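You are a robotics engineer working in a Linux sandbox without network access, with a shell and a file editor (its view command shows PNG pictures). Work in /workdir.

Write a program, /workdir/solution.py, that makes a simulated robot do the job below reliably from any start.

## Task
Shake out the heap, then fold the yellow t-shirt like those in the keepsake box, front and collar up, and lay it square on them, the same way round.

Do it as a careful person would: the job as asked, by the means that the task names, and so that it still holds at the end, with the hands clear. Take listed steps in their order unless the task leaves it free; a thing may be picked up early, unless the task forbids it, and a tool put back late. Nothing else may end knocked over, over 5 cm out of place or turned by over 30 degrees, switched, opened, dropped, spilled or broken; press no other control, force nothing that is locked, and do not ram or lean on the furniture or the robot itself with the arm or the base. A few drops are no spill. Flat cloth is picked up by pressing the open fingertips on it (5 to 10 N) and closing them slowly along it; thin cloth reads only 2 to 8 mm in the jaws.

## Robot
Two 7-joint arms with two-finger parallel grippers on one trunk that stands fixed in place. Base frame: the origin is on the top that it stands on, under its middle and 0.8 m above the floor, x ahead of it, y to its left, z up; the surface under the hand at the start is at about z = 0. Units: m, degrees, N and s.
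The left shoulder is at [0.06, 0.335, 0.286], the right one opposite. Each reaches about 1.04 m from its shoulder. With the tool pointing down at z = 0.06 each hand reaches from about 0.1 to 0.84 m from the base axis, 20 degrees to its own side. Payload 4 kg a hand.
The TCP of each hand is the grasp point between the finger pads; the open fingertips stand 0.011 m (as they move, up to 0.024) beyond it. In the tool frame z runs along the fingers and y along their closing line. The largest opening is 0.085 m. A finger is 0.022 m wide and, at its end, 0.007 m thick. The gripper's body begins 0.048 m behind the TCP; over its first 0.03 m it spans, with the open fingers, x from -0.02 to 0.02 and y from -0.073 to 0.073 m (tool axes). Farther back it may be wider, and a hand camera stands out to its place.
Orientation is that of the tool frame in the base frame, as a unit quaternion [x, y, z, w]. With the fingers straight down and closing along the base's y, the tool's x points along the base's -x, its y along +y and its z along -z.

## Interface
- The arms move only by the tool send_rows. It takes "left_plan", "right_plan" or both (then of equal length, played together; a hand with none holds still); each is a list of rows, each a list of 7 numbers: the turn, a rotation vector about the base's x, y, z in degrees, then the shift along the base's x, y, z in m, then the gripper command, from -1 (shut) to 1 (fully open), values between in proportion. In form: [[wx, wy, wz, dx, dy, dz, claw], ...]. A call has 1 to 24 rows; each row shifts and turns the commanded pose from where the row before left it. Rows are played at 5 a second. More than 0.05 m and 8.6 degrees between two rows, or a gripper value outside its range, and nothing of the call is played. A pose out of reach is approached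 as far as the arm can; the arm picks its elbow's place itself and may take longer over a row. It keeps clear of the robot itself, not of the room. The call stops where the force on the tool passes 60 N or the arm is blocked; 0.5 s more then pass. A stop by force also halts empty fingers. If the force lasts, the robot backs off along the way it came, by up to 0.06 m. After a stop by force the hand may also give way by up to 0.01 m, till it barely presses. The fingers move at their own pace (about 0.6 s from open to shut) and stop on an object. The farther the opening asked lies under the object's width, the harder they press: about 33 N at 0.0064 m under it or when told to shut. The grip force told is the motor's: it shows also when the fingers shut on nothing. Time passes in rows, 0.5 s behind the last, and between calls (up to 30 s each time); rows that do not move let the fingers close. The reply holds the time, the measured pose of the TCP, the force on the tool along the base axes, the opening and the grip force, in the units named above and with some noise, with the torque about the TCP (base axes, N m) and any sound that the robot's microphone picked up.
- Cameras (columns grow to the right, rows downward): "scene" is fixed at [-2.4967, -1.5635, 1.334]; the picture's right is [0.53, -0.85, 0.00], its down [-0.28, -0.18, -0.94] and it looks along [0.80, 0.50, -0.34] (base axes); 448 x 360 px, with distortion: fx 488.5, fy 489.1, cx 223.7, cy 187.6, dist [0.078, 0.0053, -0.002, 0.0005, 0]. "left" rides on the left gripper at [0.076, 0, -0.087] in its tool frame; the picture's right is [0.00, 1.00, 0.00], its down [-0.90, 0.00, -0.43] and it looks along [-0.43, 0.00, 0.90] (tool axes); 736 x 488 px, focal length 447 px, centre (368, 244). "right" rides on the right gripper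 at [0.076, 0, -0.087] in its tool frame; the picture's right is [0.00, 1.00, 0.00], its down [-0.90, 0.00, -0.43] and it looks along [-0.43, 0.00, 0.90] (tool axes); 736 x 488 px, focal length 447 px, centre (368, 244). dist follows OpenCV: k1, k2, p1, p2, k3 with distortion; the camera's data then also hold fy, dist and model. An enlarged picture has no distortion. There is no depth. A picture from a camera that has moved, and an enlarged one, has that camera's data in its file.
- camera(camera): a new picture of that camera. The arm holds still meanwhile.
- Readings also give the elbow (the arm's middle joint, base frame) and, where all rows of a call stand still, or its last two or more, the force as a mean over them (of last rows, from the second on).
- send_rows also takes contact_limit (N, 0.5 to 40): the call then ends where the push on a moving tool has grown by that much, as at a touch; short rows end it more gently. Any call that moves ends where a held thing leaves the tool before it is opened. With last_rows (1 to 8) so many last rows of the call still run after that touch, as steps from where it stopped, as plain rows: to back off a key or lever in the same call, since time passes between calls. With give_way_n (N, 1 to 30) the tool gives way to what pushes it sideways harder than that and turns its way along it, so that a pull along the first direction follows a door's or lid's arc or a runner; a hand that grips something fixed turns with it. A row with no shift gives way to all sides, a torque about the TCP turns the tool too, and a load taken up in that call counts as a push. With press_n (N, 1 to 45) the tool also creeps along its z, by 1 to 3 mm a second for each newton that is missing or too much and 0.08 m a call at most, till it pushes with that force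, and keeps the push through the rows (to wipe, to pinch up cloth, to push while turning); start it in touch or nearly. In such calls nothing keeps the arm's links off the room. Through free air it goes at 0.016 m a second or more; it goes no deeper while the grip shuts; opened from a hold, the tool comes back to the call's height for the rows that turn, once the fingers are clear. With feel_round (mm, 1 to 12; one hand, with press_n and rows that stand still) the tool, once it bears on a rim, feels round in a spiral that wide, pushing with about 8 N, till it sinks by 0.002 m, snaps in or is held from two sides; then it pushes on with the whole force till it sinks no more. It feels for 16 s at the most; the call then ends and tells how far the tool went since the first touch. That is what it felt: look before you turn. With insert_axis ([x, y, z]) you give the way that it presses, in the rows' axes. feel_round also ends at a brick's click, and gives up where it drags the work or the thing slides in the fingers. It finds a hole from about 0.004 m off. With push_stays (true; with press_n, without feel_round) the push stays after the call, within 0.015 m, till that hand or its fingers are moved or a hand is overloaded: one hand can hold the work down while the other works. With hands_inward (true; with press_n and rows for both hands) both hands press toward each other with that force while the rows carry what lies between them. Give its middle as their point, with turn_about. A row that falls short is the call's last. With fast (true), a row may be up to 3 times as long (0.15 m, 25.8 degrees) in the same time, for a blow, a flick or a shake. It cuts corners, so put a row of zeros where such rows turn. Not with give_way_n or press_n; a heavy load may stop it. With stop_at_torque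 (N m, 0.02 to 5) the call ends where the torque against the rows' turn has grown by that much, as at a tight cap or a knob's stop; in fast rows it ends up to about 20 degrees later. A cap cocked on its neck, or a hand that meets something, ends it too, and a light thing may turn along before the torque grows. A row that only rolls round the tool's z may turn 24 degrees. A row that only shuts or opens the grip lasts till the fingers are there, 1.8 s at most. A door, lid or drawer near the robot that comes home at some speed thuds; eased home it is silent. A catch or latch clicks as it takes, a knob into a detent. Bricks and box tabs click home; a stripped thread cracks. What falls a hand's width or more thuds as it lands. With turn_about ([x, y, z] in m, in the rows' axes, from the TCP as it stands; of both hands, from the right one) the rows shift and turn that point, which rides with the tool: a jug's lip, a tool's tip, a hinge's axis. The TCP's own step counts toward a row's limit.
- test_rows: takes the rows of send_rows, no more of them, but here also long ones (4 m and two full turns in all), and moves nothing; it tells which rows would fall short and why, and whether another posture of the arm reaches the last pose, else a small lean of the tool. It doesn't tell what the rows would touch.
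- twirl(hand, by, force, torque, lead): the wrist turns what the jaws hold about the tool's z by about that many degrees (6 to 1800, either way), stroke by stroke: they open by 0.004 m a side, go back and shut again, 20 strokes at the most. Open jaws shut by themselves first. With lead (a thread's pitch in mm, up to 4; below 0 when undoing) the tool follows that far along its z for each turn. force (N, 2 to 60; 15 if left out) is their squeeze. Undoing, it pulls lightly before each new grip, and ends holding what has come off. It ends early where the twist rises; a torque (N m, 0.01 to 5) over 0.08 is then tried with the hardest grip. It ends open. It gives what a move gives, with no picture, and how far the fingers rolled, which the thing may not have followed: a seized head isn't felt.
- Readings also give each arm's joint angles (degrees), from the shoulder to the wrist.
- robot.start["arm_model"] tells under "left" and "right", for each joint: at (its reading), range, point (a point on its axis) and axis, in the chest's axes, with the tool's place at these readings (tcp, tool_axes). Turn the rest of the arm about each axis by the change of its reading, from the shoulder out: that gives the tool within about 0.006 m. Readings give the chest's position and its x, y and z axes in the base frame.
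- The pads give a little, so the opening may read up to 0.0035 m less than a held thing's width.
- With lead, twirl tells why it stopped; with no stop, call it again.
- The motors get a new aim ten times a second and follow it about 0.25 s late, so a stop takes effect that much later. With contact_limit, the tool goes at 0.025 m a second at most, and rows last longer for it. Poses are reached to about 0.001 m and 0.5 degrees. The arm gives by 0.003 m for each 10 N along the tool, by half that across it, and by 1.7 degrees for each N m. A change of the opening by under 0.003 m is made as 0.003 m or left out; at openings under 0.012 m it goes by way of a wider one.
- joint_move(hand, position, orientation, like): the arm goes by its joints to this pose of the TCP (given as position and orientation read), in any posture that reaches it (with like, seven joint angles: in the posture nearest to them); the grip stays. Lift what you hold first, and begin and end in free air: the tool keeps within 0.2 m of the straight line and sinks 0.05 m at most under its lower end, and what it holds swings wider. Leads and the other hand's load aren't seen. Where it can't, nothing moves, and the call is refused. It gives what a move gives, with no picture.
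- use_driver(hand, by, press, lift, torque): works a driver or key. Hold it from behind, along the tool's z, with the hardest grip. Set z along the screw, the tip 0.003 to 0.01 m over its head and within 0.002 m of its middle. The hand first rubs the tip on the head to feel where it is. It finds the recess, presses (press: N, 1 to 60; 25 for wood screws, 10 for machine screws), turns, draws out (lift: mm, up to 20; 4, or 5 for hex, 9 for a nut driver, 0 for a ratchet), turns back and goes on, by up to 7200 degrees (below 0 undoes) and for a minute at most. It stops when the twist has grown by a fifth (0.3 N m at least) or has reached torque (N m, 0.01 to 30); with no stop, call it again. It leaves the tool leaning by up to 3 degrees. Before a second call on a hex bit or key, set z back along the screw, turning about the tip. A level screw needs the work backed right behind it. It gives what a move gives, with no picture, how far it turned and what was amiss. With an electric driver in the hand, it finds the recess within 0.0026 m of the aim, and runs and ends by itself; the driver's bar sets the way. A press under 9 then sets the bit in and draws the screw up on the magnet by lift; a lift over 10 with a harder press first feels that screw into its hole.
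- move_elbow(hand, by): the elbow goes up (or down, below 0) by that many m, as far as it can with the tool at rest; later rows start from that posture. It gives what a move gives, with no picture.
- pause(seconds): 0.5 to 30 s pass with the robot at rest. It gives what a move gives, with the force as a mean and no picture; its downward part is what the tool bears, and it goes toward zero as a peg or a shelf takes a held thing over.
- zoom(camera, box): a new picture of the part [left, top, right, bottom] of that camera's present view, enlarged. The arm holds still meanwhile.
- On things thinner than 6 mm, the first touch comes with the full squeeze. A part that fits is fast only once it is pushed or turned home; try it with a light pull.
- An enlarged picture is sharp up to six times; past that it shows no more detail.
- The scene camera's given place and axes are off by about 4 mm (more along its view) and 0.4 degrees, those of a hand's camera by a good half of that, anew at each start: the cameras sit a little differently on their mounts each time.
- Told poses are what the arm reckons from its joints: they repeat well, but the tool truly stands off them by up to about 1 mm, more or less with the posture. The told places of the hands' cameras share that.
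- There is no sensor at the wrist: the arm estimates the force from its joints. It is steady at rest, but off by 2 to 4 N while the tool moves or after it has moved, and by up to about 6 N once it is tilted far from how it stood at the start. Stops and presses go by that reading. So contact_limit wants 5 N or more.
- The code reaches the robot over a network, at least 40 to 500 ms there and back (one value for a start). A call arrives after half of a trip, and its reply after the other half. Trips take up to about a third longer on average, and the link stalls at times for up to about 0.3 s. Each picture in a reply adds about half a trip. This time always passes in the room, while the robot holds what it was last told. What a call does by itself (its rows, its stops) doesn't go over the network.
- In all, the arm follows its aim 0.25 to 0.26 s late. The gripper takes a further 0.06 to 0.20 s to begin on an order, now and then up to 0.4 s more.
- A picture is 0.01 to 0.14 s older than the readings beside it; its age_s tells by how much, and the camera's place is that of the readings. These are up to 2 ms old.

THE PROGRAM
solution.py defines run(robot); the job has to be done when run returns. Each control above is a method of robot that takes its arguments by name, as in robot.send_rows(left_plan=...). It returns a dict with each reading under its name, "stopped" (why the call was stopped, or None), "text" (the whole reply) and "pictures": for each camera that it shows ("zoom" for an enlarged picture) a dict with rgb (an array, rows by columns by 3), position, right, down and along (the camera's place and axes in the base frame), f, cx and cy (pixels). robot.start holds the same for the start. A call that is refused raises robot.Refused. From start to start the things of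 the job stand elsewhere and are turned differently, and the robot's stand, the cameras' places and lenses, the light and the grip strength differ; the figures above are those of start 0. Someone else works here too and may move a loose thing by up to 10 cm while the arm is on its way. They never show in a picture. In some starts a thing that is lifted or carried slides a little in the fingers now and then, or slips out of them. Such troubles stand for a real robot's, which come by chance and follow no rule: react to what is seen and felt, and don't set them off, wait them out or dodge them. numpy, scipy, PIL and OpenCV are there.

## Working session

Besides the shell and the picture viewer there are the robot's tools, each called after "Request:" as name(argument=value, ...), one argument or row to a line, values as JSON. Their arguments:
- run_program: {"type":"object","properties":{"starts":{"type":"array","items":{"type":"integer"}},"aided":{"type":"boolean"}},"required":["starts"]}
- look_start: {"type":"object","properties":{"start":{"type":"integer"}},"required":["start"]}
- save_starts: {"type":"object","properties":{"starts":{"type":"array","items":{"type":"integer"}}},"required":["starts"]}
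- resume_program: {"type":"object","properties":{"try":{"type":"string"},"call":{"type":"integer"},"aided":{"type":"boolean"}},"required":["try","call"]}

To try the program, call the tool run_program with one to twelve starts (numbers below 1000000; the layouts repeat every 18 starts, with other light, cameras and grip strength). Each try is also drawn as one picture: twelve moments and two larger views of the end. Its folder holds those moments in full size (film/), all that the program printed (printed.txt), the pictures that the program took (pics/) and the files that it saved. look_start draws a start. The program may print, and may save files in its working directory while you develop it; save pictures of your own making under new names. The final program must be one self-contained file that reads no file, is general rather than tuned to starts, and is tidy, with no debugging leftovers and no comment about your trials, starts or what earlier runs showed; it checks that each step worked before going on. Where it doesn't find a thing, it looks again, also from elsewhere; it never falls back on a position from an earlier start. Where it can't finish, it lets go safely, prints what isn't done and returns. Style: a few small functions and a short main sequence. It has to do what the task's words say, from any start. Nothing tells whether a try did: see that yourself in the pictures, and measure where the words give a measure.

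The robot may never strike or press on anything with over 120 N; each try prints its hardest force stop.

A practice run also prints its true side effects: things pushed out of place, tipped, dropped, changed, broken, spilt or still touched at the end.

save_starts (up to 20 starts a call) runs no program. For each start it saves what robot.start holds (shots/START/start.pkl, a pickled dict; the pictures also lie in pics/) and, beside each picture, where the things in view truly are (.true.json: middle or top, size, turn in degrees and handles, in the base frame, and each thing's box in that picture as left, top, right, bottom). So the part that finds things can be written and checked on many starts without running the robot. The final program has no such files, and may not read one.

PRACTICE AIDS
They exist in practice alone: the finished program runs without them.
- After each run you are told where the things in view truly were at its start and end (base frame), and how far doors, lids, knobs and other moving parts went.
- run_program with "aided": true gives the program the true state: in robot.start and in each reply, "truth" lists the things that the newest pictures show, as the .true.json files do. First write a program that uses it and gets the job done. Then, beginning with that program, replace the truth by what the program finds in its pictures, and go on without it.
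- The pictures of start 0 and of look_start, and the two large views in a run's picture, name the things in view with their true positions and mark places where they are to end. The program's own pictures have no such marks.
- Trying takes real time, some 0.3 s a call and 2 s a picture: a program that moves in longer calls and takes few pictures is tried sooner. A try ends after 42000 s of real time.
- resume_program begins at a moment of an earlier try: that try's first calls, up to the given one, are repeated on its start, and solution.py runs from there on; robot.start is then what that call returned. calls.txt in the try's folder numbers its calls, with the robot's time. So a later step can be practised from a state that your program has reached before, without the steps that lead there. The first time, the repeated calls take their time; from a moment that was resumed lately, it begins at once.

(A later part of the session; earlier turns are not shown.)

```bash
cd /workdir; mkdir -p my; python3 - <<'E'
import json,pickle,numpy as np,cv2
ims=[]
for s in range(18):
    d=pickle.load(open(f'shots/{s}/start.pkl','rb'))
    ims.append(d['pictures']['scene']['rgb'])
    t=[]
    for c in ['scene','left','right']:
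        j=json.load(open(f'shots/{s}/pics/000_{c}.true.json'))
        L=j if isinstance(j,list) else j.get('things',j)
        t+= [x for x in L if 'shirt' in str(x) or 'box' in str(x.get('name',''))] if isinstance(L,list) else []
    print(s,d['left_position'],d['right_position'],d['pictures']['scene']['position'],t)
print([i.shape for i in ims])
ims=[cv2.resize(i,(448,360)) for i in ims]
for k in range(2):
    g=np.vstack([np.hstack(ims[k*9+r*3:k*9+r*3+3]) for r in range(3)])
    cv2.imwrite(f'my/scenes{k}.png',g[...,::-1])
E
```

```text
0 [0.4432, 0.527, 0.275] [0.3749, 0.0283, 0.2969] [-2.4967 -1.5635  1.334 ] [{'name': 'small yellow t-shirt', 'centre': [0.089, 0.173, 0.023], 'corners': [[-0.025, 0.152, 0.013], [0.171, 0.085, 0.005], [0.155, 0.271, 0.004], [-0.002, 0.242, 0.023]], 'top_z': 0.06, 'own_corners': [[0.163, 0.227, 0.002], [0.075, 0.253, 0.015], [0.003, 0.232, 0.011], [0.161, 0.094, 0.001]], 'lies_open': 0.24, 'neck': [-0.023, 0.161, 0.015], 'box': [194, 210, 221, 226]}, {'name': 'small yellow t-shirt', 'centre': [0.089, 0.173, 0.023], 'corners': [[-0.025, 0.152, 0.013], [0.171, 0.085, 0.005], [0.155, 0.271, 0.004], [-0.002, 0.242, 0.023]], 'top_z': 0.06, 'own_corners': [[0.163, 0.227, 0.002], [0.075, 0.253, 0.015], [0.003, 0.232, 0.011], [0.161, 0.094, 0.001]], 'lies_open': 0.24, 'neck': [-0.023, 0.161, 0.015]}, {'name': 'small yellow t-shirt', 'centre': [0.089, 0.173, 0.023], 'corners': [[-0.025, 0.152, 0.013], [0.171, 0.085, 0.005], [0.155, 0.271, 0.004], [-0.002, 0.242, 0.023]], 'top_z': 0.06, 'own_corners': [[0.163, 0.227, 0.002], [0.075, 0.253, 0.015], [0.003, 0.232, 0.011], [0.161, 0.094, 0.001]], 'lies_open': 0.24, 'neck': [-0.023, 0.161, 0.015]}]
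1 [0.4536, -0.0739, 0.3634] [0.4193, -0.519, 0.3349] [-1.7523 -1.25    1.2161] [{'name': 'small yellow t-shirt', 'centre': [0.011, -0.164, 0.023], 'corners': [[0.099, -0.237, 0.024], [0.112, -0.134, 0.003], [-0.068, -0.072, 0.005], [-0.053, -0.271, 0.014]], 'top_z': 0.06, 'own_corners': [[-0.065, -0.214, 0.002], [0.021, -0.244, 0.015], [0.094, -0.226, 0.011], [-0.058, -0.082, 0.001]], 'lies_open': 0.24, 'neck': [0.123, -0.157, 0.015], 'box': [177, 224, 223, 250]}, {'name': 'small yellow t-shirt', 'centre': [0.011, -0.164, 0.023], 'corners': [[0.099, -0.237, 0.024], [0.112, -0.134, 0.003], [-0.068, -0.072, 0.005], [-0.053, -0.271, 0.014]], 'top_z': 0.06, 'own_corners': [[-0.065, -0.214, 0.002], [0.021, -0.244, 0.015], [0.094, -0.226, 0.011], [-0.058, -0.082, 0.001]], 'lies_open': 0.24, 'neck': [0.123, -0.157, 0.015]}, {'name': 'small yellow t-shirt', 'centre': [0.011, -0.164, 0.023], 'corners': [[0.099, -0.237, 0.024], [0.112, -0.134, 0.003], [-0.068, -0.072, 0.005], [-0.053, -0.271, 0.014]], 'top_z': 0.06, 'own_corners': [[-0.065, -0.214, 0.002], [0.021, -0.244, 0.015], [0.094, -0.226, 0.011], [-0.058, -0.082, 0.001]], 'lies_open': 0.24, 'neck': [0.123, -0.157, 0.015]}]
2 [0.4588, -0.0187, 0.3634] [0.3828, -0.5056, 0.3113] [-1.311  -2.2768  1.3571] [{'name': 'small yellow t-shirt', 'centre': [-0.03, -0.184, 0.023], 'corners': [[0.038, -0.275, 0.024], [0.075, -0.178, 0.003], [-0.085, -0.076, 0.005], [-0.117, -0.273, 0.014]], 'top_z': 0.06, 'own_corners': [[-0.116, -0.215, 0.002], [-0.039, -0.264, 0.015], [0.036, -0.264, 0.011], [-0.078, -0.088, 0.001]], 'lies_open': 0.24, 'neck': [0.08, -0.204, 0.015], 'box': [173, 220, 210, 244]}, {'name': 'small yellow t-shirt', 'centre': [-0.03, -0.184, 0.023], 'corners': [[0.038, -0.275, 0.024], [0.075, -0.178, 0.003], [-0.085, -0.076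, 0.005], [-0.117, -0.273, 0.014]], 'top_z': 0.06, 'own_corners': [[-0.116, -0.215, 0.002], [-0.039, -0.264, 0.015], [0.036, -0.264, 0.011], [-0.078, -0.088, 0.001]], 'lies_open': 0.24, 'neck': [0.08, -0.204, 0.015]}, {'name': 'small yellow t-shirt', 'centre': [-0.03, -0.184, 0.023], 'corners': [[0.038, -0.275, 0.024], [0.075, -0.178, 0.003], [-0.085, -0.076, 0.005], [-0.117, -0.273, 0.014]], 'top_z': 0.06, 'own_corners': [[-0.116, -0.215, 0.002], [-0.039, -0.264, 0.015], [0.036, -0.264, 0.011], [-0.078, -0.088, 0.001]], 'lies_open': 0.24, 'neck': [0.08, -0.204, 0.015]}]
3 [0.4578, -0.0422, 0.3635] [0.475, -0.528, 0.3038] [2.0007 0.8876 1.4639] [{'name': 'small yellow t-shirt', 'centre': [-0.009, -0.164, 0.023], 'corners': [[0.105, -0.144, 0.013], [-0.091, -0.076, 0.005], [-0.076, -0.262, 0.004], [0.082, -0.233, 0.024]], 'top_z': 0.06, 'own_corners': [[-0.083, -0.218, 0.002], [0.005, -0.244, 0.015], [0.077, -0.223, 0.011], [-0.081, -0.085, 0.001]], 'lies_open': 0.24, 'neck': [0.103, -0.153, 0.015], 'box': [234, 206, 272, 230]}, {'name': 'small yellow t-shirt', 'centre': [-0.009, -0.164, 0.023], 'corners': [[0.105, -0.144, 0.013], [-0.091, -0.076, 0.005], [-0.076, -0.262, 0.004], [0.082, -0.233, 0.024]], 'top_z': 0.06, 'own_corners': [[-0.083, -0.218, 0.002], [0.005, -0.244, 0.015], [0.077, -0.223, 0.011], [-0.081, -0.085, 0.001]], 'lies_open': 0.24, 'neck': [0.103, -0.153, 0.015]}, {'name': 'small yellow t-shirt', 'centre': [-0.009, -0.164, 0.023], 'corners': [[0.105, -0.144, 0.013], [-0.091, -0.076, 0.005], [-0.076, -0.262, 0.004], [0.082, -0.233, 0.024]], 'top_z': 0.06, 'own_corners': [[-0.083, -0.218, 0.002], [0.005, -0.244, 0.015], [0.077, -0.223, 0.011], [-0.081, -0.085, 0.001]], 'lies_open': 0.24, 'neck': [0.103, -0.153, 0.015]}]
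4 [0.4316, 0.4545, 0.2537] [0.3764, 0.006, 0.2798] [-2.4407 -0.6852  1.4845] [{'name': 'small yellow t-shirt', 'centre': [0.129, 0.103, 0.023], 'corners': [[0.013, 0.118, 0.013], [0.18, -0.006, 0.005], [0.222, 0.175, 0.004], [0.063, 0.196, 0.024]], 'top_z': 0.06, 'own_corners': [[0.215, 0.131, 0.002], [0.139, 0.183, 0.015], [0.064, 0.185, 0.011], [0.173, 0.005, 0.001]], 'lies_open': 0.24, 'neck': [0.018, 0.126, 0.015], 'box': [194, 202, 230, 222]}, {'name': 'small yellow t-shirt', 'centre': [0.129, 0.103, 0.023], 'corners': [[0.013, 0.118, 0.013], [0.18, -0.006, 0.005], [0.222, 0.175, 0.004], [0.063, 0.196, 0.024]], 'top_z': 0.06, 'own_corners': [[0.215, 0.131, 0.002], [0.139, 0.183, 0.015], [0.064, 0.185, 0.011], [0.173, 0.005, 0.001]], 'lies_open': 0.24, 'neck': [0.018, 0.126, 0.015]}, {'name': 'small yellow t-shirt', 'centre': [0.129, 0.103, 0.023], 'corners': [[0.013, 0.118, 0.013], [0.18, -0.006, 0.005], [0.222, 0.175, 0.004], [0.063, 0.196, 0.024]], 'top_z': 0.06, 'own_corners': [[0.215, 0.131, 0.002], [0.139, 0.183, 0.015], [0.064, 0.185, 0.011], [0.173, 0.005, 0.001]], 'lies_open': 0.24, 'neck': [0.018, 0.126, 0.015]}]
5 [0.3979, 0.4847, 0.3239] [0.375, 0.0281, 0.2539] [1.6602 1.3605 1.2925] [{'name': 'small yellow t-shirt', 'centre': [0.103, 0.176, 0.023], 'corners': [[0.028, 0.261, 0.024], [-0.002, 0.162, 0.003], [0.165, 0.072, 0.005], [0.183, 0.27, 0.014]], 'top_z': 0.06, 'own_corners': [[0.186, 0.213, 0.002], [0.105, 0.256, 0.015], [0.03, 0.251, 0.011], [0.157, 0.083, 0.001]], 'lies_open': 0.24, 'neck': [-0.009, 0.187, 0.015], 'box': [220, 212, 268, 241]}, {'name': 'small yellow t-shirt', 'centre': [0.103, 0.176, 0.023], 'corners': [[0.028, 0.261, 0.024], [-0.002, 0.162, 0.003], [0.165, 0.072, 0.005], [0.183, 0.27, 0.014]], 'top_z': 0.06, 'own_corners': [[0.186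, 0.213, 0.002], [0.105, 0.256, 0.015], [0.03, 0.251, 0.011], [0.157, 0.083, 0.001]], 'lies_open': 0.24, 'neck': [-0.009, 0.187, 0.015]}, {'name': 'small yellow t-shirt', 'centre': [0.103, 0.176, 0.023], 'corners': [[0.028, 0.261, 0.024], [-0.002, 0.162, 0.003], [0.165, 0.072, 0.005], [0.183, 0.27, 0.014]], 'top_z': 0.06, 'own_corners': [[0.186, 0.213, 0.002], [0.105, 0.256, 0.015], [0.03, 0.251, 0.011], [0.157, 0.083, 0.001]], 'lies_open': 0.24, 'neck': [-0.009, 0.187, 0.015]}]
6 [0.3705, 0.5649, 0.3258] [0.3761, 0.0147, 0.357] [-3.605   0.6623  1.3981] [{'name': 'small yellow t-shirt', 'centre': [0.072, 0.167, 0.023], 'corners': [[-0.031, 0.191, 0.003], [0.095, 0.049, 0.005], [0.181, 0.228, 0.014], [0.032, 0.274, 0.024]], 'top_z': 0.06, 'own_corners': [[0.163, 0.173, 0.002], [0.103, 0.242, 0.015], [0.031, 0.263, 0.011], [0.092, 0.062, 0.001]], 'lies_open': 0.24, 'neck': [-0.029, 0.217, 0.015], 'box': [199, 206, 225, 218]}, {'name': 'small yellow t-shirt', 'centre': [0.072, 0.167, 0.023], 'corners': [[-0.031, 0.191, 0.003], [0.095, 0.049, 0.005], [0.181, 0.228, 0.014], [0.032, 0.274, 0.024]], 'top_z': 0.06, 'own_corners': [[0.163, 0.173, 0.002], [0.103, 0.242, 0.015], [0.031, 0.263, 0.011], [0.092, 0.062, 0.001]], 'lies_open': 0.24, 'neck': [-0.029, 0.217, 0.015]}, {'name': 'small yellow t-shirt', 'centre': [0.072, 0.167, 0.023], 'corners': [[-0.031, 0.191, 0.003], [0.095, 0.049, 0.005], [0.181, 0.228, 0.014], [0.032, 0.274, 0.024]], 'top_z': 0.06, 'own_corners': [[0.163, 0.173, 0.002], [0.103, 0.242, 0.015], [0.031, 0.263, 0.011], [0.092, 0.062, 0.001]], 'lies_open': 0.24, 'neck': [-0.029, 0.217, 0.015]}]
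7 [0.457, -0.0583, 0.3637] [0.4546, -0.5703, 0.3421] [-1.304  -1.0742  1.4499] [{'name': 'small yellow t-shirt', 'centre': [-0.018, -0.174, 0.023], 'corners': [[0.093, -0.208, 0.013], [-0.05, -0.057, 0.005], [-0.122, -0.23, 0.004], [0.031, -0.277, 0.024]], 'top_z': 0.06, 'own_corners': [[-0.108, -0.187, 0.002], [-0.042, -0.251, 0.015], [0.031, -0.266, 0.011], [-0.046, -0.07, 0.001]], 'lies_open': 0.24, 'neck': [0.087, -0.215, 0.015], 'box': [162, 231, 215, 269]}, {'name': 'small yellow t-shirt', 'centre': [-0.018, -0.174, 0.023], 'corners': [[0.093, -0.208, 0.013], [-0.05, -0.057, 0.005], [-0.122, -0.23, 0.004], [0.031, -0.277, 0.024]], 'top_z': 0.06, 'own_corners': [[-0.108, -0.187, 0.002], [-0.042, -0.251, 0.015], [0.031, -0.266, 0.011], [-0.046, -0.07, 0.001]], 'lies_open': 0.24, 'neck': [0.087, -0.215, 0.015]}, {'name': 'small yellow t-shirt', 'centre': [-0.018, -0.174, 0.023], 'corners': [[0.093, -0.208, 0.013], [-0.05, -0.057, 0.005], [-0.122, -0.23, 0.004], [0.031, -0.277, 0.024]], 'top_z': 0.06, 'own_corners': [[-0.108, -0.187, 0.002], [-0.042, -0.251, 0.015], [0.031, -0.266, 0.011], [-0.046, -0.07, 0.001]], 'lies_open': 0.24, 'neck': [0.087, -0.215, 0.015]}]
8 [0.4262, 0.6203, 0.2592] [0.3726, 0.0529, 0.3401] [-0.0982  0.0107  0.804 ] [{'name': 'small yellow t-shirt', 'centre': [0.123, 0.156, 0.023], 'corners': [[0.009, 0.177, 0.013], [0.169, 0.044, 0.005], [0.22, 0.223, 0.004], [0.063, 0.252, 0.023]], 'top_z': 0.06, 'own_corners': [[0.211, 0.179, 0.002], [0.138, 0.235, 0.015], [0.063, 0.241, 0.011], [0.163, 0.056, 0.001]], 'lies_open': 0.24, 'neck': [0.014, 0.184, 0.015], 'box': [164, 198, 227, 256]}, {'name': 'small yellow t-shirt', 'centre': [0.123, 0.156, 0.023], 'corners': [[0.009, 0.177, 0.013], [0.169, 0.044, 0.005], [0.22, 0.223, 0.004], [0.063, 0.252, 0.023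]], 'top_z': 0.06, 'own_corners': [[0.211, 0.179, 0.002], [0.138, 0.235, 0.015], [0.063, 0.241, 0.011], [0.163, 0.056, 0.001]], 'lies_open': 0.24, 'neck': [0.014, 0.184, 0.015]}, {'name': 'small yellow t-shirt', 'centre': [0.123, 0.156, 0.023], 'corners': [[0.009, 0.177, 0.013], [0.169, 0.044, 0.005], [0.22, 0.223, 0.004], [0.063, 0.252, 0.023]], 'top_z': 0.06, 'own_corners': [[0.211, 0.179, 0.002], [0.138, 0.235, 0.015], [0.063, 0.241, 0.011], [0.163, 0.056, 0.001]], 'lies_open': 0.24, 'neck': [0.014, 0.184, 0.015]}]
9 [0.4235, 0.6221, 0.2641] [0.3758, 0.0113, 0.2608] [-0.1154  0.0344  0.7988] [{'name': 'small yellow t-shirt', 'centre': [0.079, 0.144, 0.023], 'corners': [[0.003, 0.228, 0.023], [-0.025, 0.128, 0.003], [0.144, 0.042, 0.005], [0.158, 0.24, 0.014]], 'top_z': 0.06, 'own_corners': [[0.162, 0.183, 0.002], [0.08, 0.224, 0.015], [0.006, 0.217, 0.011], [0.136, 0.052, 0.001]], 'lies_open': 0.24, 'neck': [-0.033, 0.153, 0.015], 'box': [201, 178, 265, 235]}, {'name': 'small yellow t-shirt', 'centre': [0.079, 0.144, 0.023], 'corners': [[0.003, 0.228, 0.023], [-0.025, 0.128, 0.003], [0.144, 0.042, 0.005], [0.158, 0.24, 0.014]], 'top_z': 0.06, 'own_corners': [[0.162, 0.183, 0.002], [0.08, 0.224, 0.015], [0.006, 0.217, 0.011], [0.136, 0.052, 0.001]], 'lies_open': 0.24, 'neck': [-0.033, 0.153, 0.015]}, {'name': 'small yellow t-shirt', 'centre': [0.079, 0.144, 0.023], 'corners': [[0.003, 0.228, 0.023], [-0.025, 0.128, 0.003], [0.144, 0.042, 0.005], [0.158, 0.24, 0.014]], 'top_z': 0.06, 'own_corners': [[0.162, 0.183, 0.002], [0.08, 0.224, 0.015], [0.006, 0.217, 0.011], [0.136, 0.052, 0.001]], 'lies_open': 0.24, 'neck': [-0.033, 0.153, 0.015]}]
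10 [0.5162, 0.5466, 0.2705] [0.3727, 0.0517, 0.347] [-2.2834 -1.195   1.356 ] [{'name': 'small yellow t-shirt', 'centre': [0.077, 0.163, 0.023], 'corners': [[-0.039, 0.165, 0.013], [0.139, 0.059, 0.005], [0.162, 0.244, 0.004], [0.002, 0.248, 0.024]], 'top_z': 0.06, 'own_corners': [[0.16, 0.2, 0.002], [0.079, 0.243, 0.015], [0.004, 0.238, 0.011], [0.131, 0.07, 0.001]], 'lies_open': 0.24, 'neck': [-0.035, 0.174, 0.015], 'box': [193, 207, 225, 226]}, {'name': 'small yellow t-shirt', 'centre': [0.077, 0.163, 0.023], 'corners': [[-0.039, 0.165, 0.013], [0.139, 0.059, 0.005], [0.162, 0.244, 0.004], [0.002, 0.248, 0.024]], 'top_z': 0.06, 'own_corners': [[0.16, 0.2, 0.002], [0.079, 0.243, 0.015], [0.004, 0.238, 0.011], [0.131, 0.07, 0.001]], 'lies_open': 0.24, 'neck': [-0.035, 0.174, 0.015]}, {'name': 'small yellow t-shirt', 'centre': [0.077, 0.163, 0.023], 'corners': [[-0.039, 0.165, 0.013], [0.139, 0.059, 0.005], [0.162, 0.244, 0.004], [0.002, 0.248, 0.024]], 'top_z': 0.06, 'own_corners': [[0.16, 0.2, 0.002], [0.079, 0.243, 0.015], [0.004, 0.238, 0.011], [0.131, 0.07, 0.001]], 'lies_open': 0.24, 'neck': [-0.035, 0.174, 0.015]}]
11 [0.4599, -0.0139, 0.3626] [0.4431, -0.5028, 0.2755] [-1.7434 -1.6337  1.3806] [{'name': 'small yellow t-shirt', 'centre': [-0.037, -0.163, 0.023], 'corners': [[0.048, -0.239, 0.023], [0.066, -0.137, 0.003], [-0.111, -0.068, 0.005], [-0.105, -0.267, 0.014]], 'top_z': 0.06, 'own_corners': [[-0.114, -0.21, 0.002], [-0.029, -0.243, 0.015], [0.044, -0.229, 0.011], [-0.102, -0.078, 0.001]], 'lies_open': 0.24, 'neck': [0.076, -0.16, 0.015], 'box': [174, 224, 217, 250]}, {'name': 'small yellow t-shirt', 'centre': [-0.037, -0.163, 0.023], 'corners': [[0.048, -0.239, 0.023], [0.066, -0.137, 0.003], [-0.111, -0.068, 0.005], [-0.105, -0.267, 0.014]], 'top_z': 0.06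, 'own_corners': [[-0.114, -0.21, 0.002], [-0.029, -0.243, 0.015], [0.044, -0.229, 0.011], [-0.102, -0.078, 0.001]], 'lies_open': 0.24, 'neck': [0.076, -0.16, 0.015]}, {'name': 'small yellow t-shirt', 'centre': [-0.037, -0.163, 0.023], 'corners': [[0.048, -0.239, 0.023], [0.066, -0.137, 0.003], [-0.111, -0.068, 0.005], [-0.105, -0.267, 0.014]], 'top_z': 0.06, 'own_corners': [[-0.114, -0.21, 0.002], [-0.029, -0.243, 0.015], [0.044, -0.229, 0.011], [-0.102, -0.078, 0.001]], 'lies_open': 0.24, 'neck': [0.076, -0.16, 0.015]}]
12 [0.3512, 0.5197, 0.3522] [0.37, 0.067, 0.3349] [1.9841 2.1421 1.1925] [{'name': 'small yellow t-shirt', 'centre': [0.106, 0.168, 0.023], 'corners': [[0.025, 0.248, 0.024], [0.002, 0.146, 0.003], [0.176, 0.07, 0.005], [0.179, 0.268, 0.014]], 'top_z': 0.06, 'own_corners': [[0.186, 0.211, 0.002], [0.102, 0.248, 0.015], [0.028, 0.237, 0.011], [0.168, 0.08, 0.001]], 'lies_open': 0.24, 'neck': [-0.006, 0.171, 0.015], 'box': [220, 209, 256, 229]}, {'name': 'small yellow t-shirt', 'centre': [0.106, 0.168, 0.023], 'corners': [[0.025, 0.248, 0.024], [0.002, 0.146, 0.003], [0.176, 0.07, 0.005], [0.179, 0.268, 0.014]], 'top_z': 0.06, 'own_corners': [[0.186, 0.211, 0.002], [0.102, 0.248, 0.015], [0.028, 0.237, 0.011], [0.168, 0.08, 0.001]], 'lies_open': 0.24, 'neck': [-0.006, 0.171, 0.015]}, {'name': 'small yellow t-shirt', 'centre': [0.106, 0.168, 0.023], 'corners': [[0.025, 0.248, 0.024], [0.002, 0.146, 0.003], [0.176, 0.07, 0.005], [0.179, 0.268, 0.014]], 'top_z': 0.06, 'own_corners': [[0.186, 0.211, 0.002], [0.102, 0.248, 0.015], [0.028, 0.237, 0.011], [0.168, 0.08, 0.001]], 'lies_open': 0.24, 'neck': [-0.006, 0.171, 0.015]}]
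13 [0.4427, 0.5605, 0.2907] [0.3703, 0.0668, 0.2986] [-0.1121  0.0299  0.7988] [{'name': 'small yellow t-shirt', 'centre': [0.124, 0.188, 0.023], 'corners': [[0.01, 0.168, 0.013], [0.206, 0.099, 0.005], [0.191, 0.285, 0.004], [0.033, 0.258, 0.024]], 'top_z': 0.06, 'own_corners': [[0.198, 0.241, 0.002], [0.11, 0.268, 0.015], [0.038, 0.247, 0.011], [0.196, 0.109, 0.001]], 'lies_open': 0.24, 'neck': [0.012, 0.177, 0.015], 'box': [192, 168, 251, 221]}, {'name': 'small yellow t-shirt', 'centre': [0.124, 0.188, 0.023], 'corners': [[0.01, 0.168, 0.013], [0.206, 0.099, 0.005], [0.191, 0.285, 0.004], [0.033, 0.258, 0.024]], 'top_z': 0.06, 'own_corners': [[0.198, 0.241, 0.002], [0.11, 0.268, 0.015], [0.038, 0.247, 0.011], [0.196, 0.109, 0.001]], 'lies_open': 0.24, 'neck': [0.012, 0.177, 0.015]}, {'name': 'small yellow t-shirt', 'centre': [0.124, 0.188, 0.023], 'corners': [[0.01, 0.168, 0.013], [0.206, 0.099, 0.005], [0.191, 0.285, 0.004], [0.033, 0.258, 0.024]], 'top_z': 0.06, 'own_corners': [[0.198, 0.241, 0.002], [0.11, 0.268, 0.015], [0.038, 0.247, 0.011], [0.196, 0.109, 0.001]], 'lies_open': 0.24, 'neck': [0.012, 0.177, 0.015]}]
14 [0.4592, -0.0335, 0.3635] [0.458, -0.5321, 0.2762] [-1.354  -1.229   1.3372] [{'name': 'small yellow t-shirt', 'centre': [0.054, -0.177, 0.023], 'corners': [[0.122, -0.268, 0.024], [0.159, -0.171, 0.003], [-0.001, -0.07, 0.005], [-0.033, -0.266, 0.014]], 'top_z': 0.06, 'own_corners': [[-0.032, -0.209, 0.002], [0.046, -0.257, 0.015], [0.121, -0.257, 0.011], [0.006, -0.081, 0.001]], 'lies_open': 0.24, 'neck': [0.165, -0.196, 0.015], 'box': [168, 231, 214, 264]}, {'name': 'small yellow t-shirt', 'centre': [0.054, -0.177, 0.023], 'corners': [[0.122, -0.268, 0.024], [0.159, -0.171, 0.003], [-0.001, -0.07, 0.005], [-0.033, -0.266, 0.014]], 'top_z': 0.06,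 'own_corners': [[-0.032, -0.209, 0.002], [0.046, -0.257, 0.015], [0.121, -0.257, 0.011], [0.006, -0.081, 0.001]], 'lies_open': 0.24, 'neck': [0.165, -0.196, 0.015]}, {'name': 'small yellow t-shirt', 'centre': [0.054, -0.177, 0.023], 'corners': [[0.122, -0.268, 0.024], [0.159, -0.171, 0.003], [-0.001, -0.07, 0.005], [-0.033, -0.266, 0.014]], 'top_z': 0.06, 'own_corners': [[-0.032, -0.209, 0.002], [0.046, -0.257, 0.015], [0.121, -0.257, 0.011], [0.006, -0.081, 0.001]], 'lies_open': 0.24, 'neck': [0.165, -0.196, 0.015]}]
15 [0.3714, -0.0572, 0.3321] [0.3364, -0.5229, 0.3386] [-0.1161 -0.0353  0.7989] [{'name': 'small yellow t-shirt', 'centre': [0.042, -0.176, 0.023], 'corners': [[0.119, -0.26, 0.024], [0.146, -0.159, 0.003], [-0.024, -0.074, 0.005], [-0.036, -0.272, 0.014]], 'top_z': 0.06, 'own_corners': [[-0.04, -0.215, 0.002], [0.041, -0.256, 0.015], [0.116, -0.249, 0.011], [-0.016, -0.085, 0.001]], 'lies_open': 0.24, 'neck': [0.154, -0.184, 0.015], 'box': [208, 182, 252, 233]}, {'name': 'folded blue t-shirt', 'centre': [0.021, -0.526, 0.034], 'size': [0.18, 0.199, 0.02], 'yaw': 91.0, 'tilt': 0, 'foot_top_z': [0.024, 0.045], 'box': [265, 144, 307, 186]}, {'name': 'folded pink t-shirt', 'centre': [0.025, -0.519, 0.014], 'size': [0.18, 0.199, 0.02], 'yaw': 89.0, 'tilt': 0, 'foot_top_z': [0.002, 0.026], 'box': [265, 168, 302, 188]}, {'name': 'small yellow t-shirt', 'centre': [0.042, -0.176, 0.023], 'corners': [[0.119, -0.26, 0.024], [0.146, -0.159, 0.003], [-0.024, -0.074, 0.005], [-0.036, -0.272, 0.014]], 'top_z': 0.06, 'own_corners': [[-0.04, -0.215, 0.002], [0.041, -0.256, 0.015], [0.116, -0.249, 0.011], [-0.016, -0.085, 0.001]], 'lies_open': 0.24, 'neck': [0.154, -0.184, 0.015]}, {'name': 'folded blue t-shirt', 'centre': [0.021, -0.526, 0.034], 'size': [0.18, 0.199, 0.02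], 'yaw': 91.0, 'tilt': 0, 'foot_top_z': [0.024, 0.045]}, {'name': 'folded pink t-shirt', 'centre': [0.025, -0.519, 0.014], 'size': [0.18, 0.199, 0.02], 'yaw': 89.0, 'tilt': 0, 'foot_top_z': [0.002, 0.026]}, {'name': 'small yellow t-shirt', 'centre': [0.042, -0.176, 0.023], 'corners': [[0.119, -0.26, 0.024], [0.146, -0.159, 0.003], [-0.024, -0.074, 0.005], [-0.036, -0.272, 0.014]], 'top_z': 0.06, 'own_corners': [[-0.04, -0.215, 0.002], [0.041, -0.256, 0.015], [0.116, -0.249, 0.011], [-0.016, -0.085, 0.001]], 'lies_open': 0.24, 'neck': [0.154, -0.184, 0.015]}, {'name': 'folded blue t-shirt', 'centre': [0.021, -0.526, 0.034], 'size': [0.18, 0.199, 0.02], 'yaw': 91.0, 'tilt': 0, 'foot_top_z': [0.024, 0.045]}, {'name': 'folded pink t-shirt', 'centre': [0.025, -0.519, 0.014], 'size': [0.18, 0.199, 0.02], 'yaw': 89.0, 'tilt': 0, 'foot_top_z': [0.002, 0.026]}]
16 [0.4206, 0.6237, 0.2925] [0.373, 0.047, 0.3013] [-2.9194 -0.426   1.1342] [{'name': 'small yellow t-shirt', 'centre': [0.14, 0.136, 0.023], 'corners': [[0.044, 0.179, 0.003], [0.14, 0.015, 0.005], [0.258, 0.174, 0.014], [0.122, 0.248, 0.024]], 'top_z': 0.06, 'own_corners': [[0.231, 0.124, 0.002], [0.185, 0.203, 0.015], [0.118, 0.238, 0.011], [0.139, 0.028, 0.001]], 'lies_open': 0.24, 'neck': [0.051, 0.204, 0.015], 'box': [217, 206, 246, 220]}, {'name': 'small yellow t-shirt', 'centre': [0.14, 0.136, 0.023], 'corners': [[0.044, 0.179, 0.003], [0.14, 0.015, 0.005], [0.258, 0.174, 0.014], [0.122, 0.248, 0.024]], 'top_z': 0.06, 'own_corners': [[0.231, 0.124, 0.002], [0.185, 0.203, 0.015], [0.118, 0.238, 0.011], [0.139, 0.028, 0.001]], 'lies_open': 0.24, 'neck': [0.051, 0.204, 0.015]}, {'name': 'small yellow t-shirt', 'centre': [0.14, 0.136, 0.023], 'corners': [[0.044, 0.179, 0.003], [0.14, 0.015, 0.005], [0.258, 0.174, 0.014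], [0.122, 0.248, 0.024]], 'top_z': 0.06, 'own_corners': [[0.231, 0.124, 0.002], [0.185, 0.203, 0.015], [0.118, 0.238, 0.011], [0.139, 0.028, 0.001]], 'lies_open': 0.24, 'neck': [0.051, 0.204, 0.015]}]
17 [0.4263, 0.6199, 0.3022] [0.3743, 0.037, 0.2723] [-3.2778 -0.5166  1.3557] [{'name': 'small yellow t-shirt', 'centre': [0.126, 0.149, 0.023], 'corners': [[0.032, 0.198, 0.003], [0.118, 0.029, 0.005], [0.246, 0.181, 0.014], [0.113, 0.262, 0.024]], 'top_z': 0.06, 'own_corners': [[0.215, 0.133, 0.002], [0.174, 0.214, 0.015], [0.109, 0.252, 0.011], [0.118, 0.042, 0.001]], 'lies_open': 0.24, 'neck': [0.04, 0.222, 0.015], 'box': [220, 205, 246, 217]}, {'name': 'small yellow t-shirt', 'centre': [0.126, 0.149, 0.023], 'corners': [[0.032, 0.198, 0.003], [0.118, 0.029, 0.005], [0.246, 0.181, 0.014], [0.113, 0.262, 0.024]], 'top_z': 0.06, 'own_corners': [[0.215, 0.133, 0.002], [0.174, 0.214, 0.015], [0.109, 0.252, 0.011], [0.118, 0.042, 0.001]], 'lies_open': 0.24, 'neck': [0.04, 0.222, 0.015]}, {'name': 'small yellow t-shirt', 'centre': [0.126, 0.149, 0.023], 'corners': [[0.032, 0.198, 0.003], [0.118, 0.029, 0.005], [0.246, 0.181, 0.014], [0.113, 0.262, 0.024]], 'top_z': 0.06, 'own_corners': [[0.215, 0.133, 0.002], [0.174, 0.214, 0.015], [0.109, 0.252, 0.011], [0.118, 0.042, 0.001]], 'lies_open': 0.24, 'neck': [0.04, 0.222, 0.015]}]
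[(360, 448, 3), (360, 448, 3), (360, 448, 3), (360, 448, 3), (360, 448, 3), (360, 448, 3), (360, 448, 3), (360, 448, 3), (360, 448, 3), (360, 448, 3), (360, 448, 3), (360, 448, 3), (360, 448, 3), (360, 448, 3), (360, 448, 3), (360, 448, 3), (360, 448, 3), (360, 448, 3)]
```

View /workdir/my/scenes0.png

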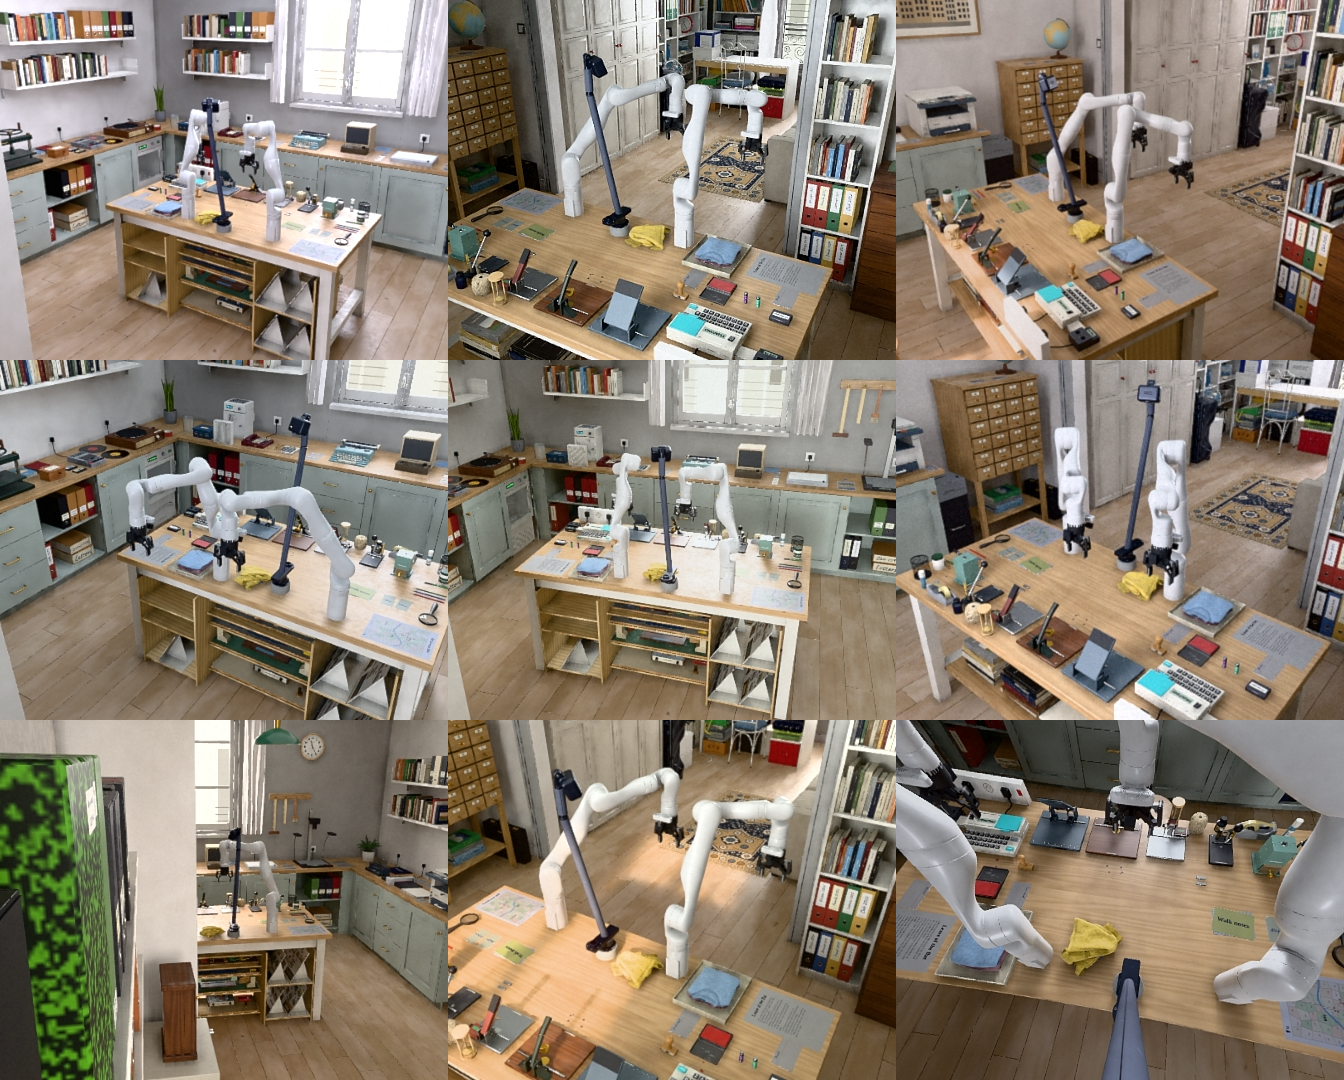

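View /workdir/my/scenes1.png

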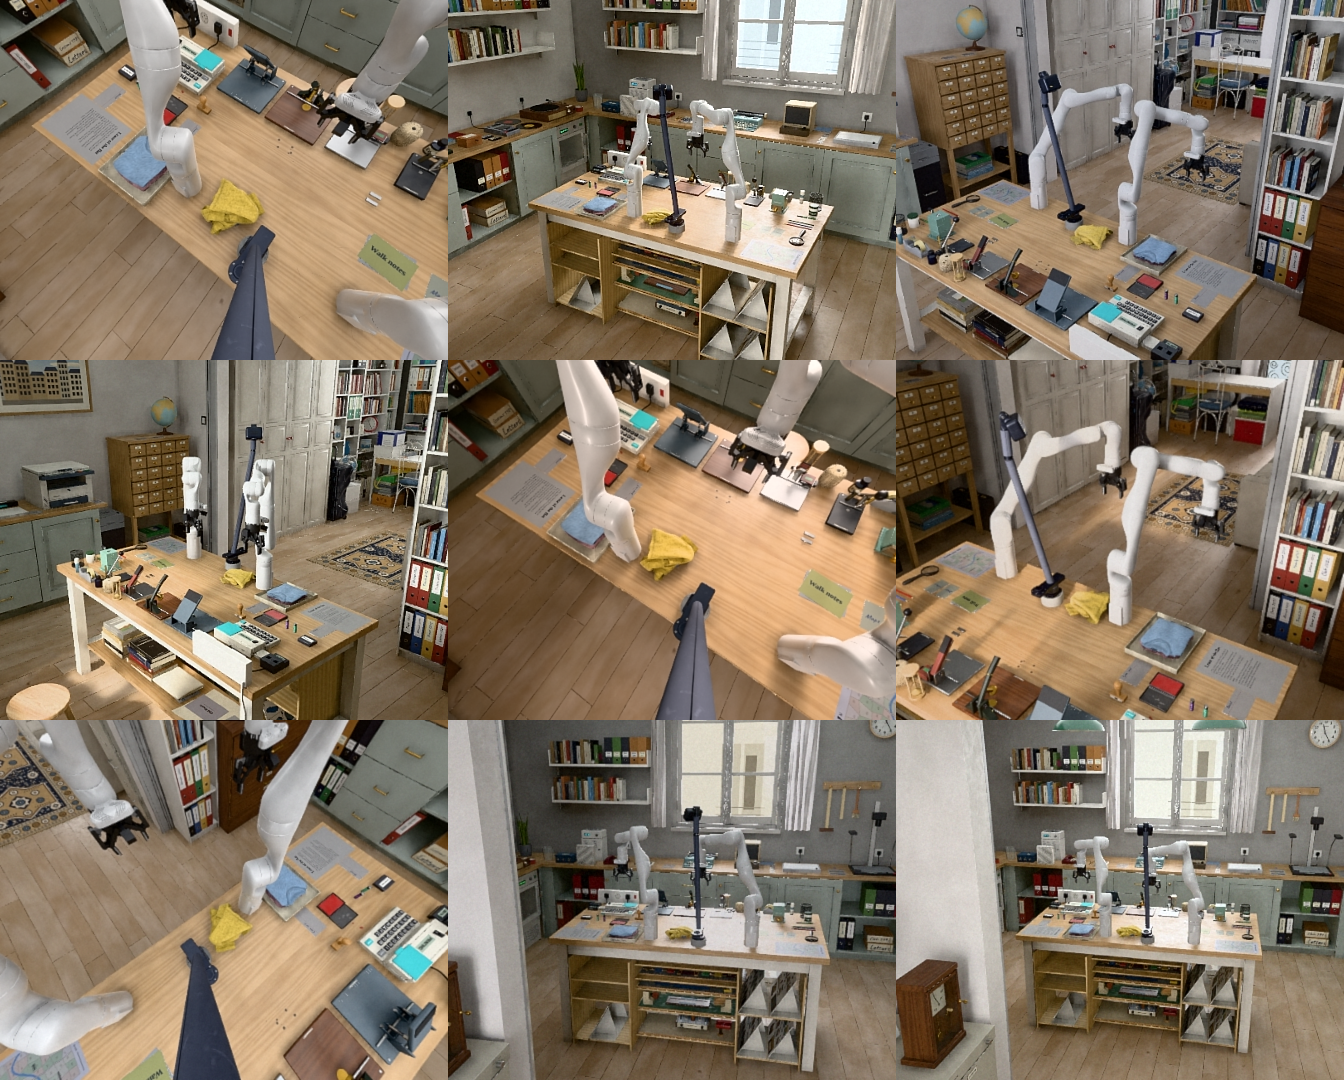

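```bash
cd /workdir; cat > solution.py <<'E'
import numpy as np, pickle, time
from scipy.spatial.transform import Rotation as Rot

def frame(yaw, tilt=0.0):
    return (Rot.from_euler('z', yaw, degrees=True) * Rot.from_euler('y', 180 + tilt, degrees=True))

def run(robot):
    st = dict(robot.start)
    def go(**goal):
        nonlocal st
        n = 1; d = {}
        for h, (p, R) in goal.items():
            dp = np.array(p) - st[h + '_position']
            w = (R * Rot.from_quat(st[h + '_orientation']).inv()).as_rotvec(degrees=True)
            d[h] = np.r_[w, dp]
            n = max(n, int(np.ceil(np.linalg.norm(dp) / .045)), int(np.ceil(np.linalg.norm(w) / 8)))
        r = robot.send_rows(**{h + '_plan': [list(v / n) + [1]] * n for h, v in d.items()})
        st.update(r); print(r['text'][:900], list(r['pictures']))
    z = robot.zoom(camera='scene', box=[140, 160, 280, 260]); print(z['text'], z['pictures']['zoom']['rgb'].shape)
    go(right=([0.22, 0.12, 0.25], frame(0, 40)), left=([0.25, 0.60, 0.25], frame(0, 45)))
    r = robot.camera(camera='right'); print(r['text'])
    r = robot.camera(camera='left')
    r = robot.zoom(camera='right', box=[250, 100, 550, 300]); print(r['text'])
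E
```

```text
(no output)
```

Request:
run_program(
  starts=[8],
)

```text
start 8: the program ran to its end; ended at 3 s after 5 calls; force stops 0; side effects: none; picture: runs/003_start8/film.png
truly, at the start (base frame, m): small yellow t-shirt middle [0.123, 0.156, 0.023], its own corners (two of the hem, then the upper outer ends) [[0.211, 0.179, 0.002], [0.138, 0.235, 0.015], [0.063, 0.241, 0.011], [0.163, 0.056, 0.001]], the middle of its top edge [0.014, 0.184, 0.015], 24% lying open; label printer print key middle [0.484, 0.597, 0.029], slid to -0.0 (shut 0.0, open 0.003); label printer z key middle [0.484, 0.65, 0.029], slid to -0.0 (shut 0.0, open 0.003); label printer y key middle [0.484, 0.673, 0.029], slid to -0.0 (shut 0.0, open 0.003); label printer r key middle [0.511, 0.628, 0.029], slid to -0.0 (shut 0.0, open 0.003); label printer q key middle [0.511, 0.65, 0.029], slid to -0.0 (shut 0.0, open 0.003); label printer x key middle [0.484, 0.695, 0.029], slid to -0.0 (shut 0.0, open 0.003); label printer p key middle [0.511, 0.673, 0.029], slid to -0.0 (shut 0.0, open 0.003); label printer i key middle [0.538, 0.628, 0.029], slid to -0.0 (shut 0.0, open 0.003); label printer o key middle [0.511, 0.695, 0.029], slid to -0.0 (shut 0.0, open 0.003); label printer w key middle [0.484, 0.718, 0.029], slid to -0.0 (shut 0.0, open 0.003); label printer delete key middle [0.538, 0.597, 0.029], slid to -0.0 (shut 0.0, open 0.003); rubber stamp middle [0.42, 0.51, 0.039], turned 90.0 degrees; label printer h key middle [0.538, 0.65, 0.029], slid to -0.0 (shut 0.0, open 0.003); label printer g key middle [0.538, 0.673, 0.029], slid to -0.0 (shut 0.0, open 0.003); label printer n key middle [0.511, 0.718, 0.029], slid to -0.0 (shut 0.0, open 0.003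)
truly, at the end (base frame, m): small yellow t-shirt middle [0.123, 0.156, 0.023], its own corners (two of the hem, then the upper outer ends) [[0.211, 0.179, 0.002], [0.138, 0.235, 0.015], [0.063, 0.241, 0.011], [0.163, 0.056, 0.001]], the middle of its top edge [0.014, 0.184, 0.015], 24% lying open; ink pad middle [0.32, 0.63, 0.008], turned -90.0 degrees; loan card middle [0.28, 0.5, 0.001], turned -180.0 degrees; folded blue t-shirt middle [0.079, 0.526, 0.034], turned -89.0 degrees; rubber stamp middle [0.42, 0.51, 0.039], turned 90.0 degrees; folded pink t-shirt middle [0.075, 0.519, 0.014], turned -91.0 degrees; keepsake box middle [0.078, 0.52, 0.012], turned -90.0 degrees; label printer print key middle [0.484, 0.597, 0.029], slid to -0.0 (shut 0.0, open 0.003); label printer delete key middle [0.538, 0.597, 0.029], slid to -0.0 (shut 0.0, open 0.003); receipt middle [0.22, 0.88, 0.001], turned -180.0 degrees; lease middle [0.05, 0.83, 0.0], its own corners [[0.155, 0.979, 0.0], [-0.055, 0.979, 0.0], [-0.055, 0.682, 0.0], [0.155, 0.682, 0.0]], 100% lying open; label tape cassette middle [0.36, 0.9, 0.009], turned -90.0 degrees; tape lid middle [0.605, 0.634, 0.053], turned to -0.0 degrees (shut 0.0, open 105.0); label printer middle [0.557, 0.732, 0.025], turned -90.0 degrees
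truly, parts that move: label printer print key slides from 0 (shut) to 3 (open) mm: -0 at the start, -0 to -0 on the way, -0 at the end; label printer z key slides from 0 (shut) to 3 (open) mm: -0 at the start, -0 to -0 on the way, -0 at the end; label printer y key slides from 0 (shut) to 3 (open) mm: -0 at the start, -0 to -0 on the way, -0 at the end; label printer r key slides from 0 (shut) to 3 (open) mm: -0 at the start, -0 to -0 on the way, -0 at the end; label printer q key slides from 0 (shut) to 3 (open) mm: -0 at the start, -0 to -0 on the way, -0 at the end; label printer x key slides from 0 (shut) to 3 (open) mm: -0 at the start, -0 to -0 on the way, -0 at the end; label printer p key slides from 0 (shut) to 3 (open) mm: -0 at the start, -0 to -0 on the way, -0 at the end; label printer i key slides from 0 (shut) to 3 (open) mm: -0 at the start, -0 to -0 on the way, -0 at the end
3.23 times; it has an f, cx and cy of its own (358, 448, 3)
t: 2.2
left_position: [0.2496, 0.5995, 0.2509]
left_orientation: [-0.001, 0.924, 0.002, -0.383]
left_contact_force: [-3.2, -2.8, 0.6]
left_moment: [0.34, -0.37, -0.21]
left_finger_gap: 0.0851
left_grip_force: 0.1
left_joint angles: [-20.2, 33.2, 20.9, 91.1, 16.8, 93.0, -143.2]
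left_elbow: [0.2758, 0.4161, 0.6371]
right_position: [0.22, 0.1201, 0.2507]
right_orientation: [0.001, 0.94, -0.002, -0.34]
right_contact_force: [1.2, 2.2, 0.6]
right_moment: [-0.25, 0.11, -0.03]
right_finger_gap: 0.0851
right_grip_force: 0.0
right_joint angles: [48.6, 42.2, -5.5, 68.4, -27.3, 94.9, 130.1]
right_elbow: [0.251, -0.1219, 0.5979]
left joints allow a turn about the tool's z of: [360.0, -120.0]
right joints allow a turn about the tool's z of: [330.0, -110.0]
chest position: [0.0001, -0.0001, 0.2859]
chest axes: [[1.0, 0.0, 0.0], [0.0, 1.0, 0.0], [0.0, 0.0, 1.0]]
head pan, tilt: [9.8, 63.7] []
taken
2.44 times; it has an f, cx and cy of its own
```

```bash
cd /workdir; ls -R runs/003_start8 | head -40; cat runs/003_start8/calls.txt | cut -c1-200; head -c 600 runs/003_start8/printed.txt
```

```text
runs/003_start8:
calls.txt
film
film.png
pics
printed.txt
solution.py

runs/003_start8/film:
00_0s.png
01_0s.png
02_0s.png
03_0s.png
04_0s.png
05_0s.png
06_3s.png
07_3s.png
08_3s.png
09_3s.png
10_3s.png
11_3s.png

runs/003_start8/pics:
000_left.json
000_left.png
000_right.json
000_right.png
000_scene.json
000_scene.png
001_zoom.json
001_zoom.png
003_right.json
003_right.png
004_left.json
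004_left.png
005_zoom.json
005_zoom.png
1 0.2 s zoom
2 2.2 s send_rows
3 2.5 s camera
4 2.8 s camera
5 3.2 s zoom
3.23 times; it has an f, cx and cy of its own (358, 448, 3)
t: 2.2
left_position: [0.2496, 0.5995, 0.2509]
left_orientation: [-0.001, 0.924, 0.002, -0.383]
left_contact_force: [-3.2, -2.8, 0.6]
left_moment: [0.34, -0.37, -0.21]
left_finger_gap: 0.0851
left_grip_force: 0.1
left_joint angles: [-20.2, 33.2, 20.9, 91.1, 16.8, 93.0, -143.2]
left_elbow: [0.2758, 0.4161, 0.6371]
right_position: [0.22, 0.1201, 0.2507]
right_orientation: [0.001, 0.94, -0.002, -0.34]
right_contact_force: [1.2, 2.2, 0.6]
right_moment: [-0.25, 0.11, -0.03]
right_finger_gap: 0.0851
right_grip_force: 0.0
right_joint angles:
```

View /workdir/runs/003_start8/film.png

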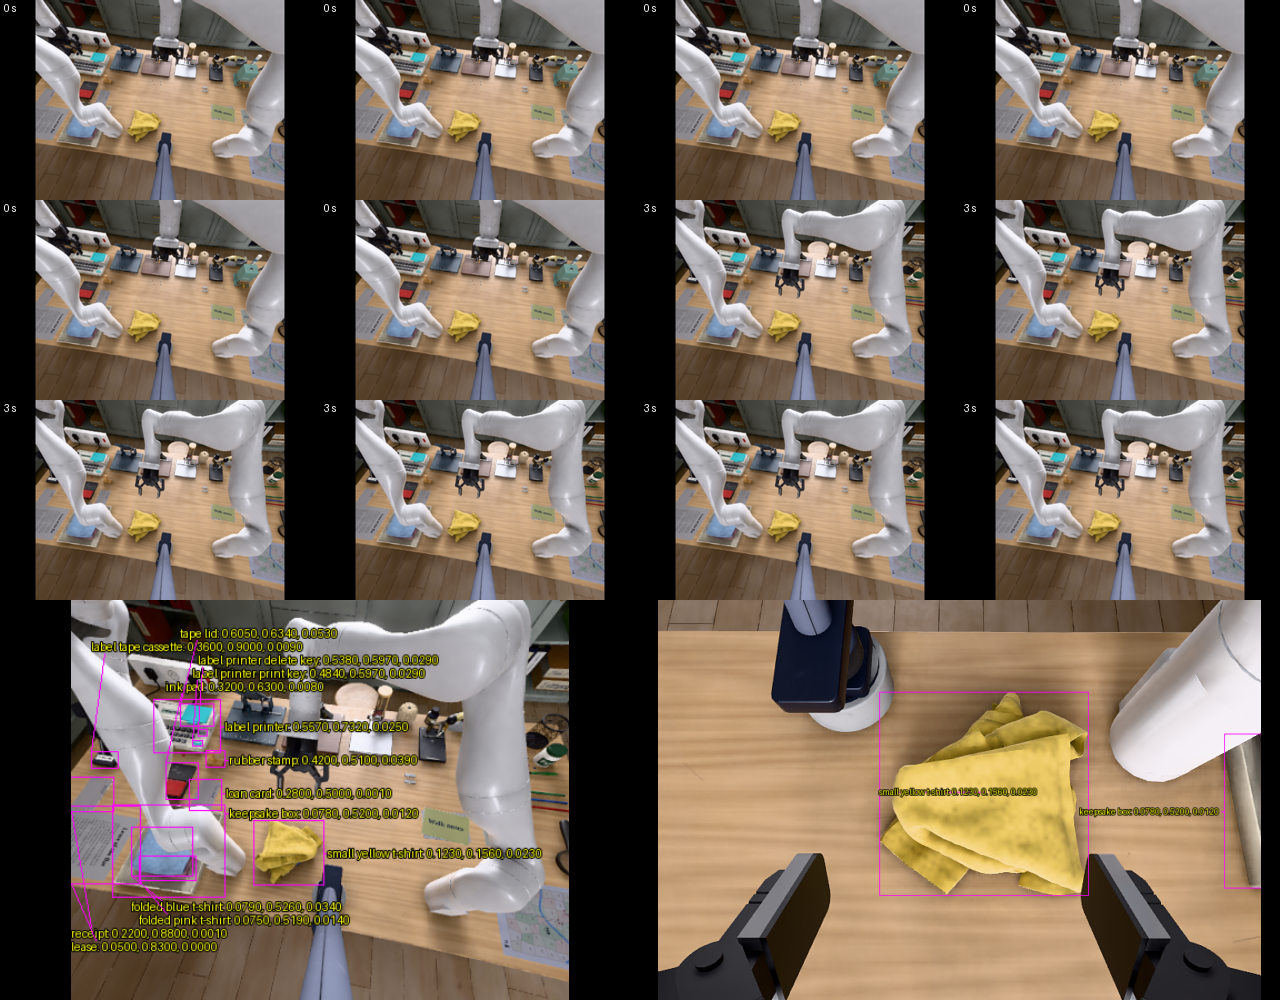

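```bash
cd /workdir; python3 -c "
import cv2,numpy as np
a=cv2.imread('runs/003_start8/pics/003_right.png');b=cv2.imread('runs/003_start8/pics/004_left.png')
cv2.imwrite('my/a.png',np.hstack([a,b]))"
```

```text
(no output)
```

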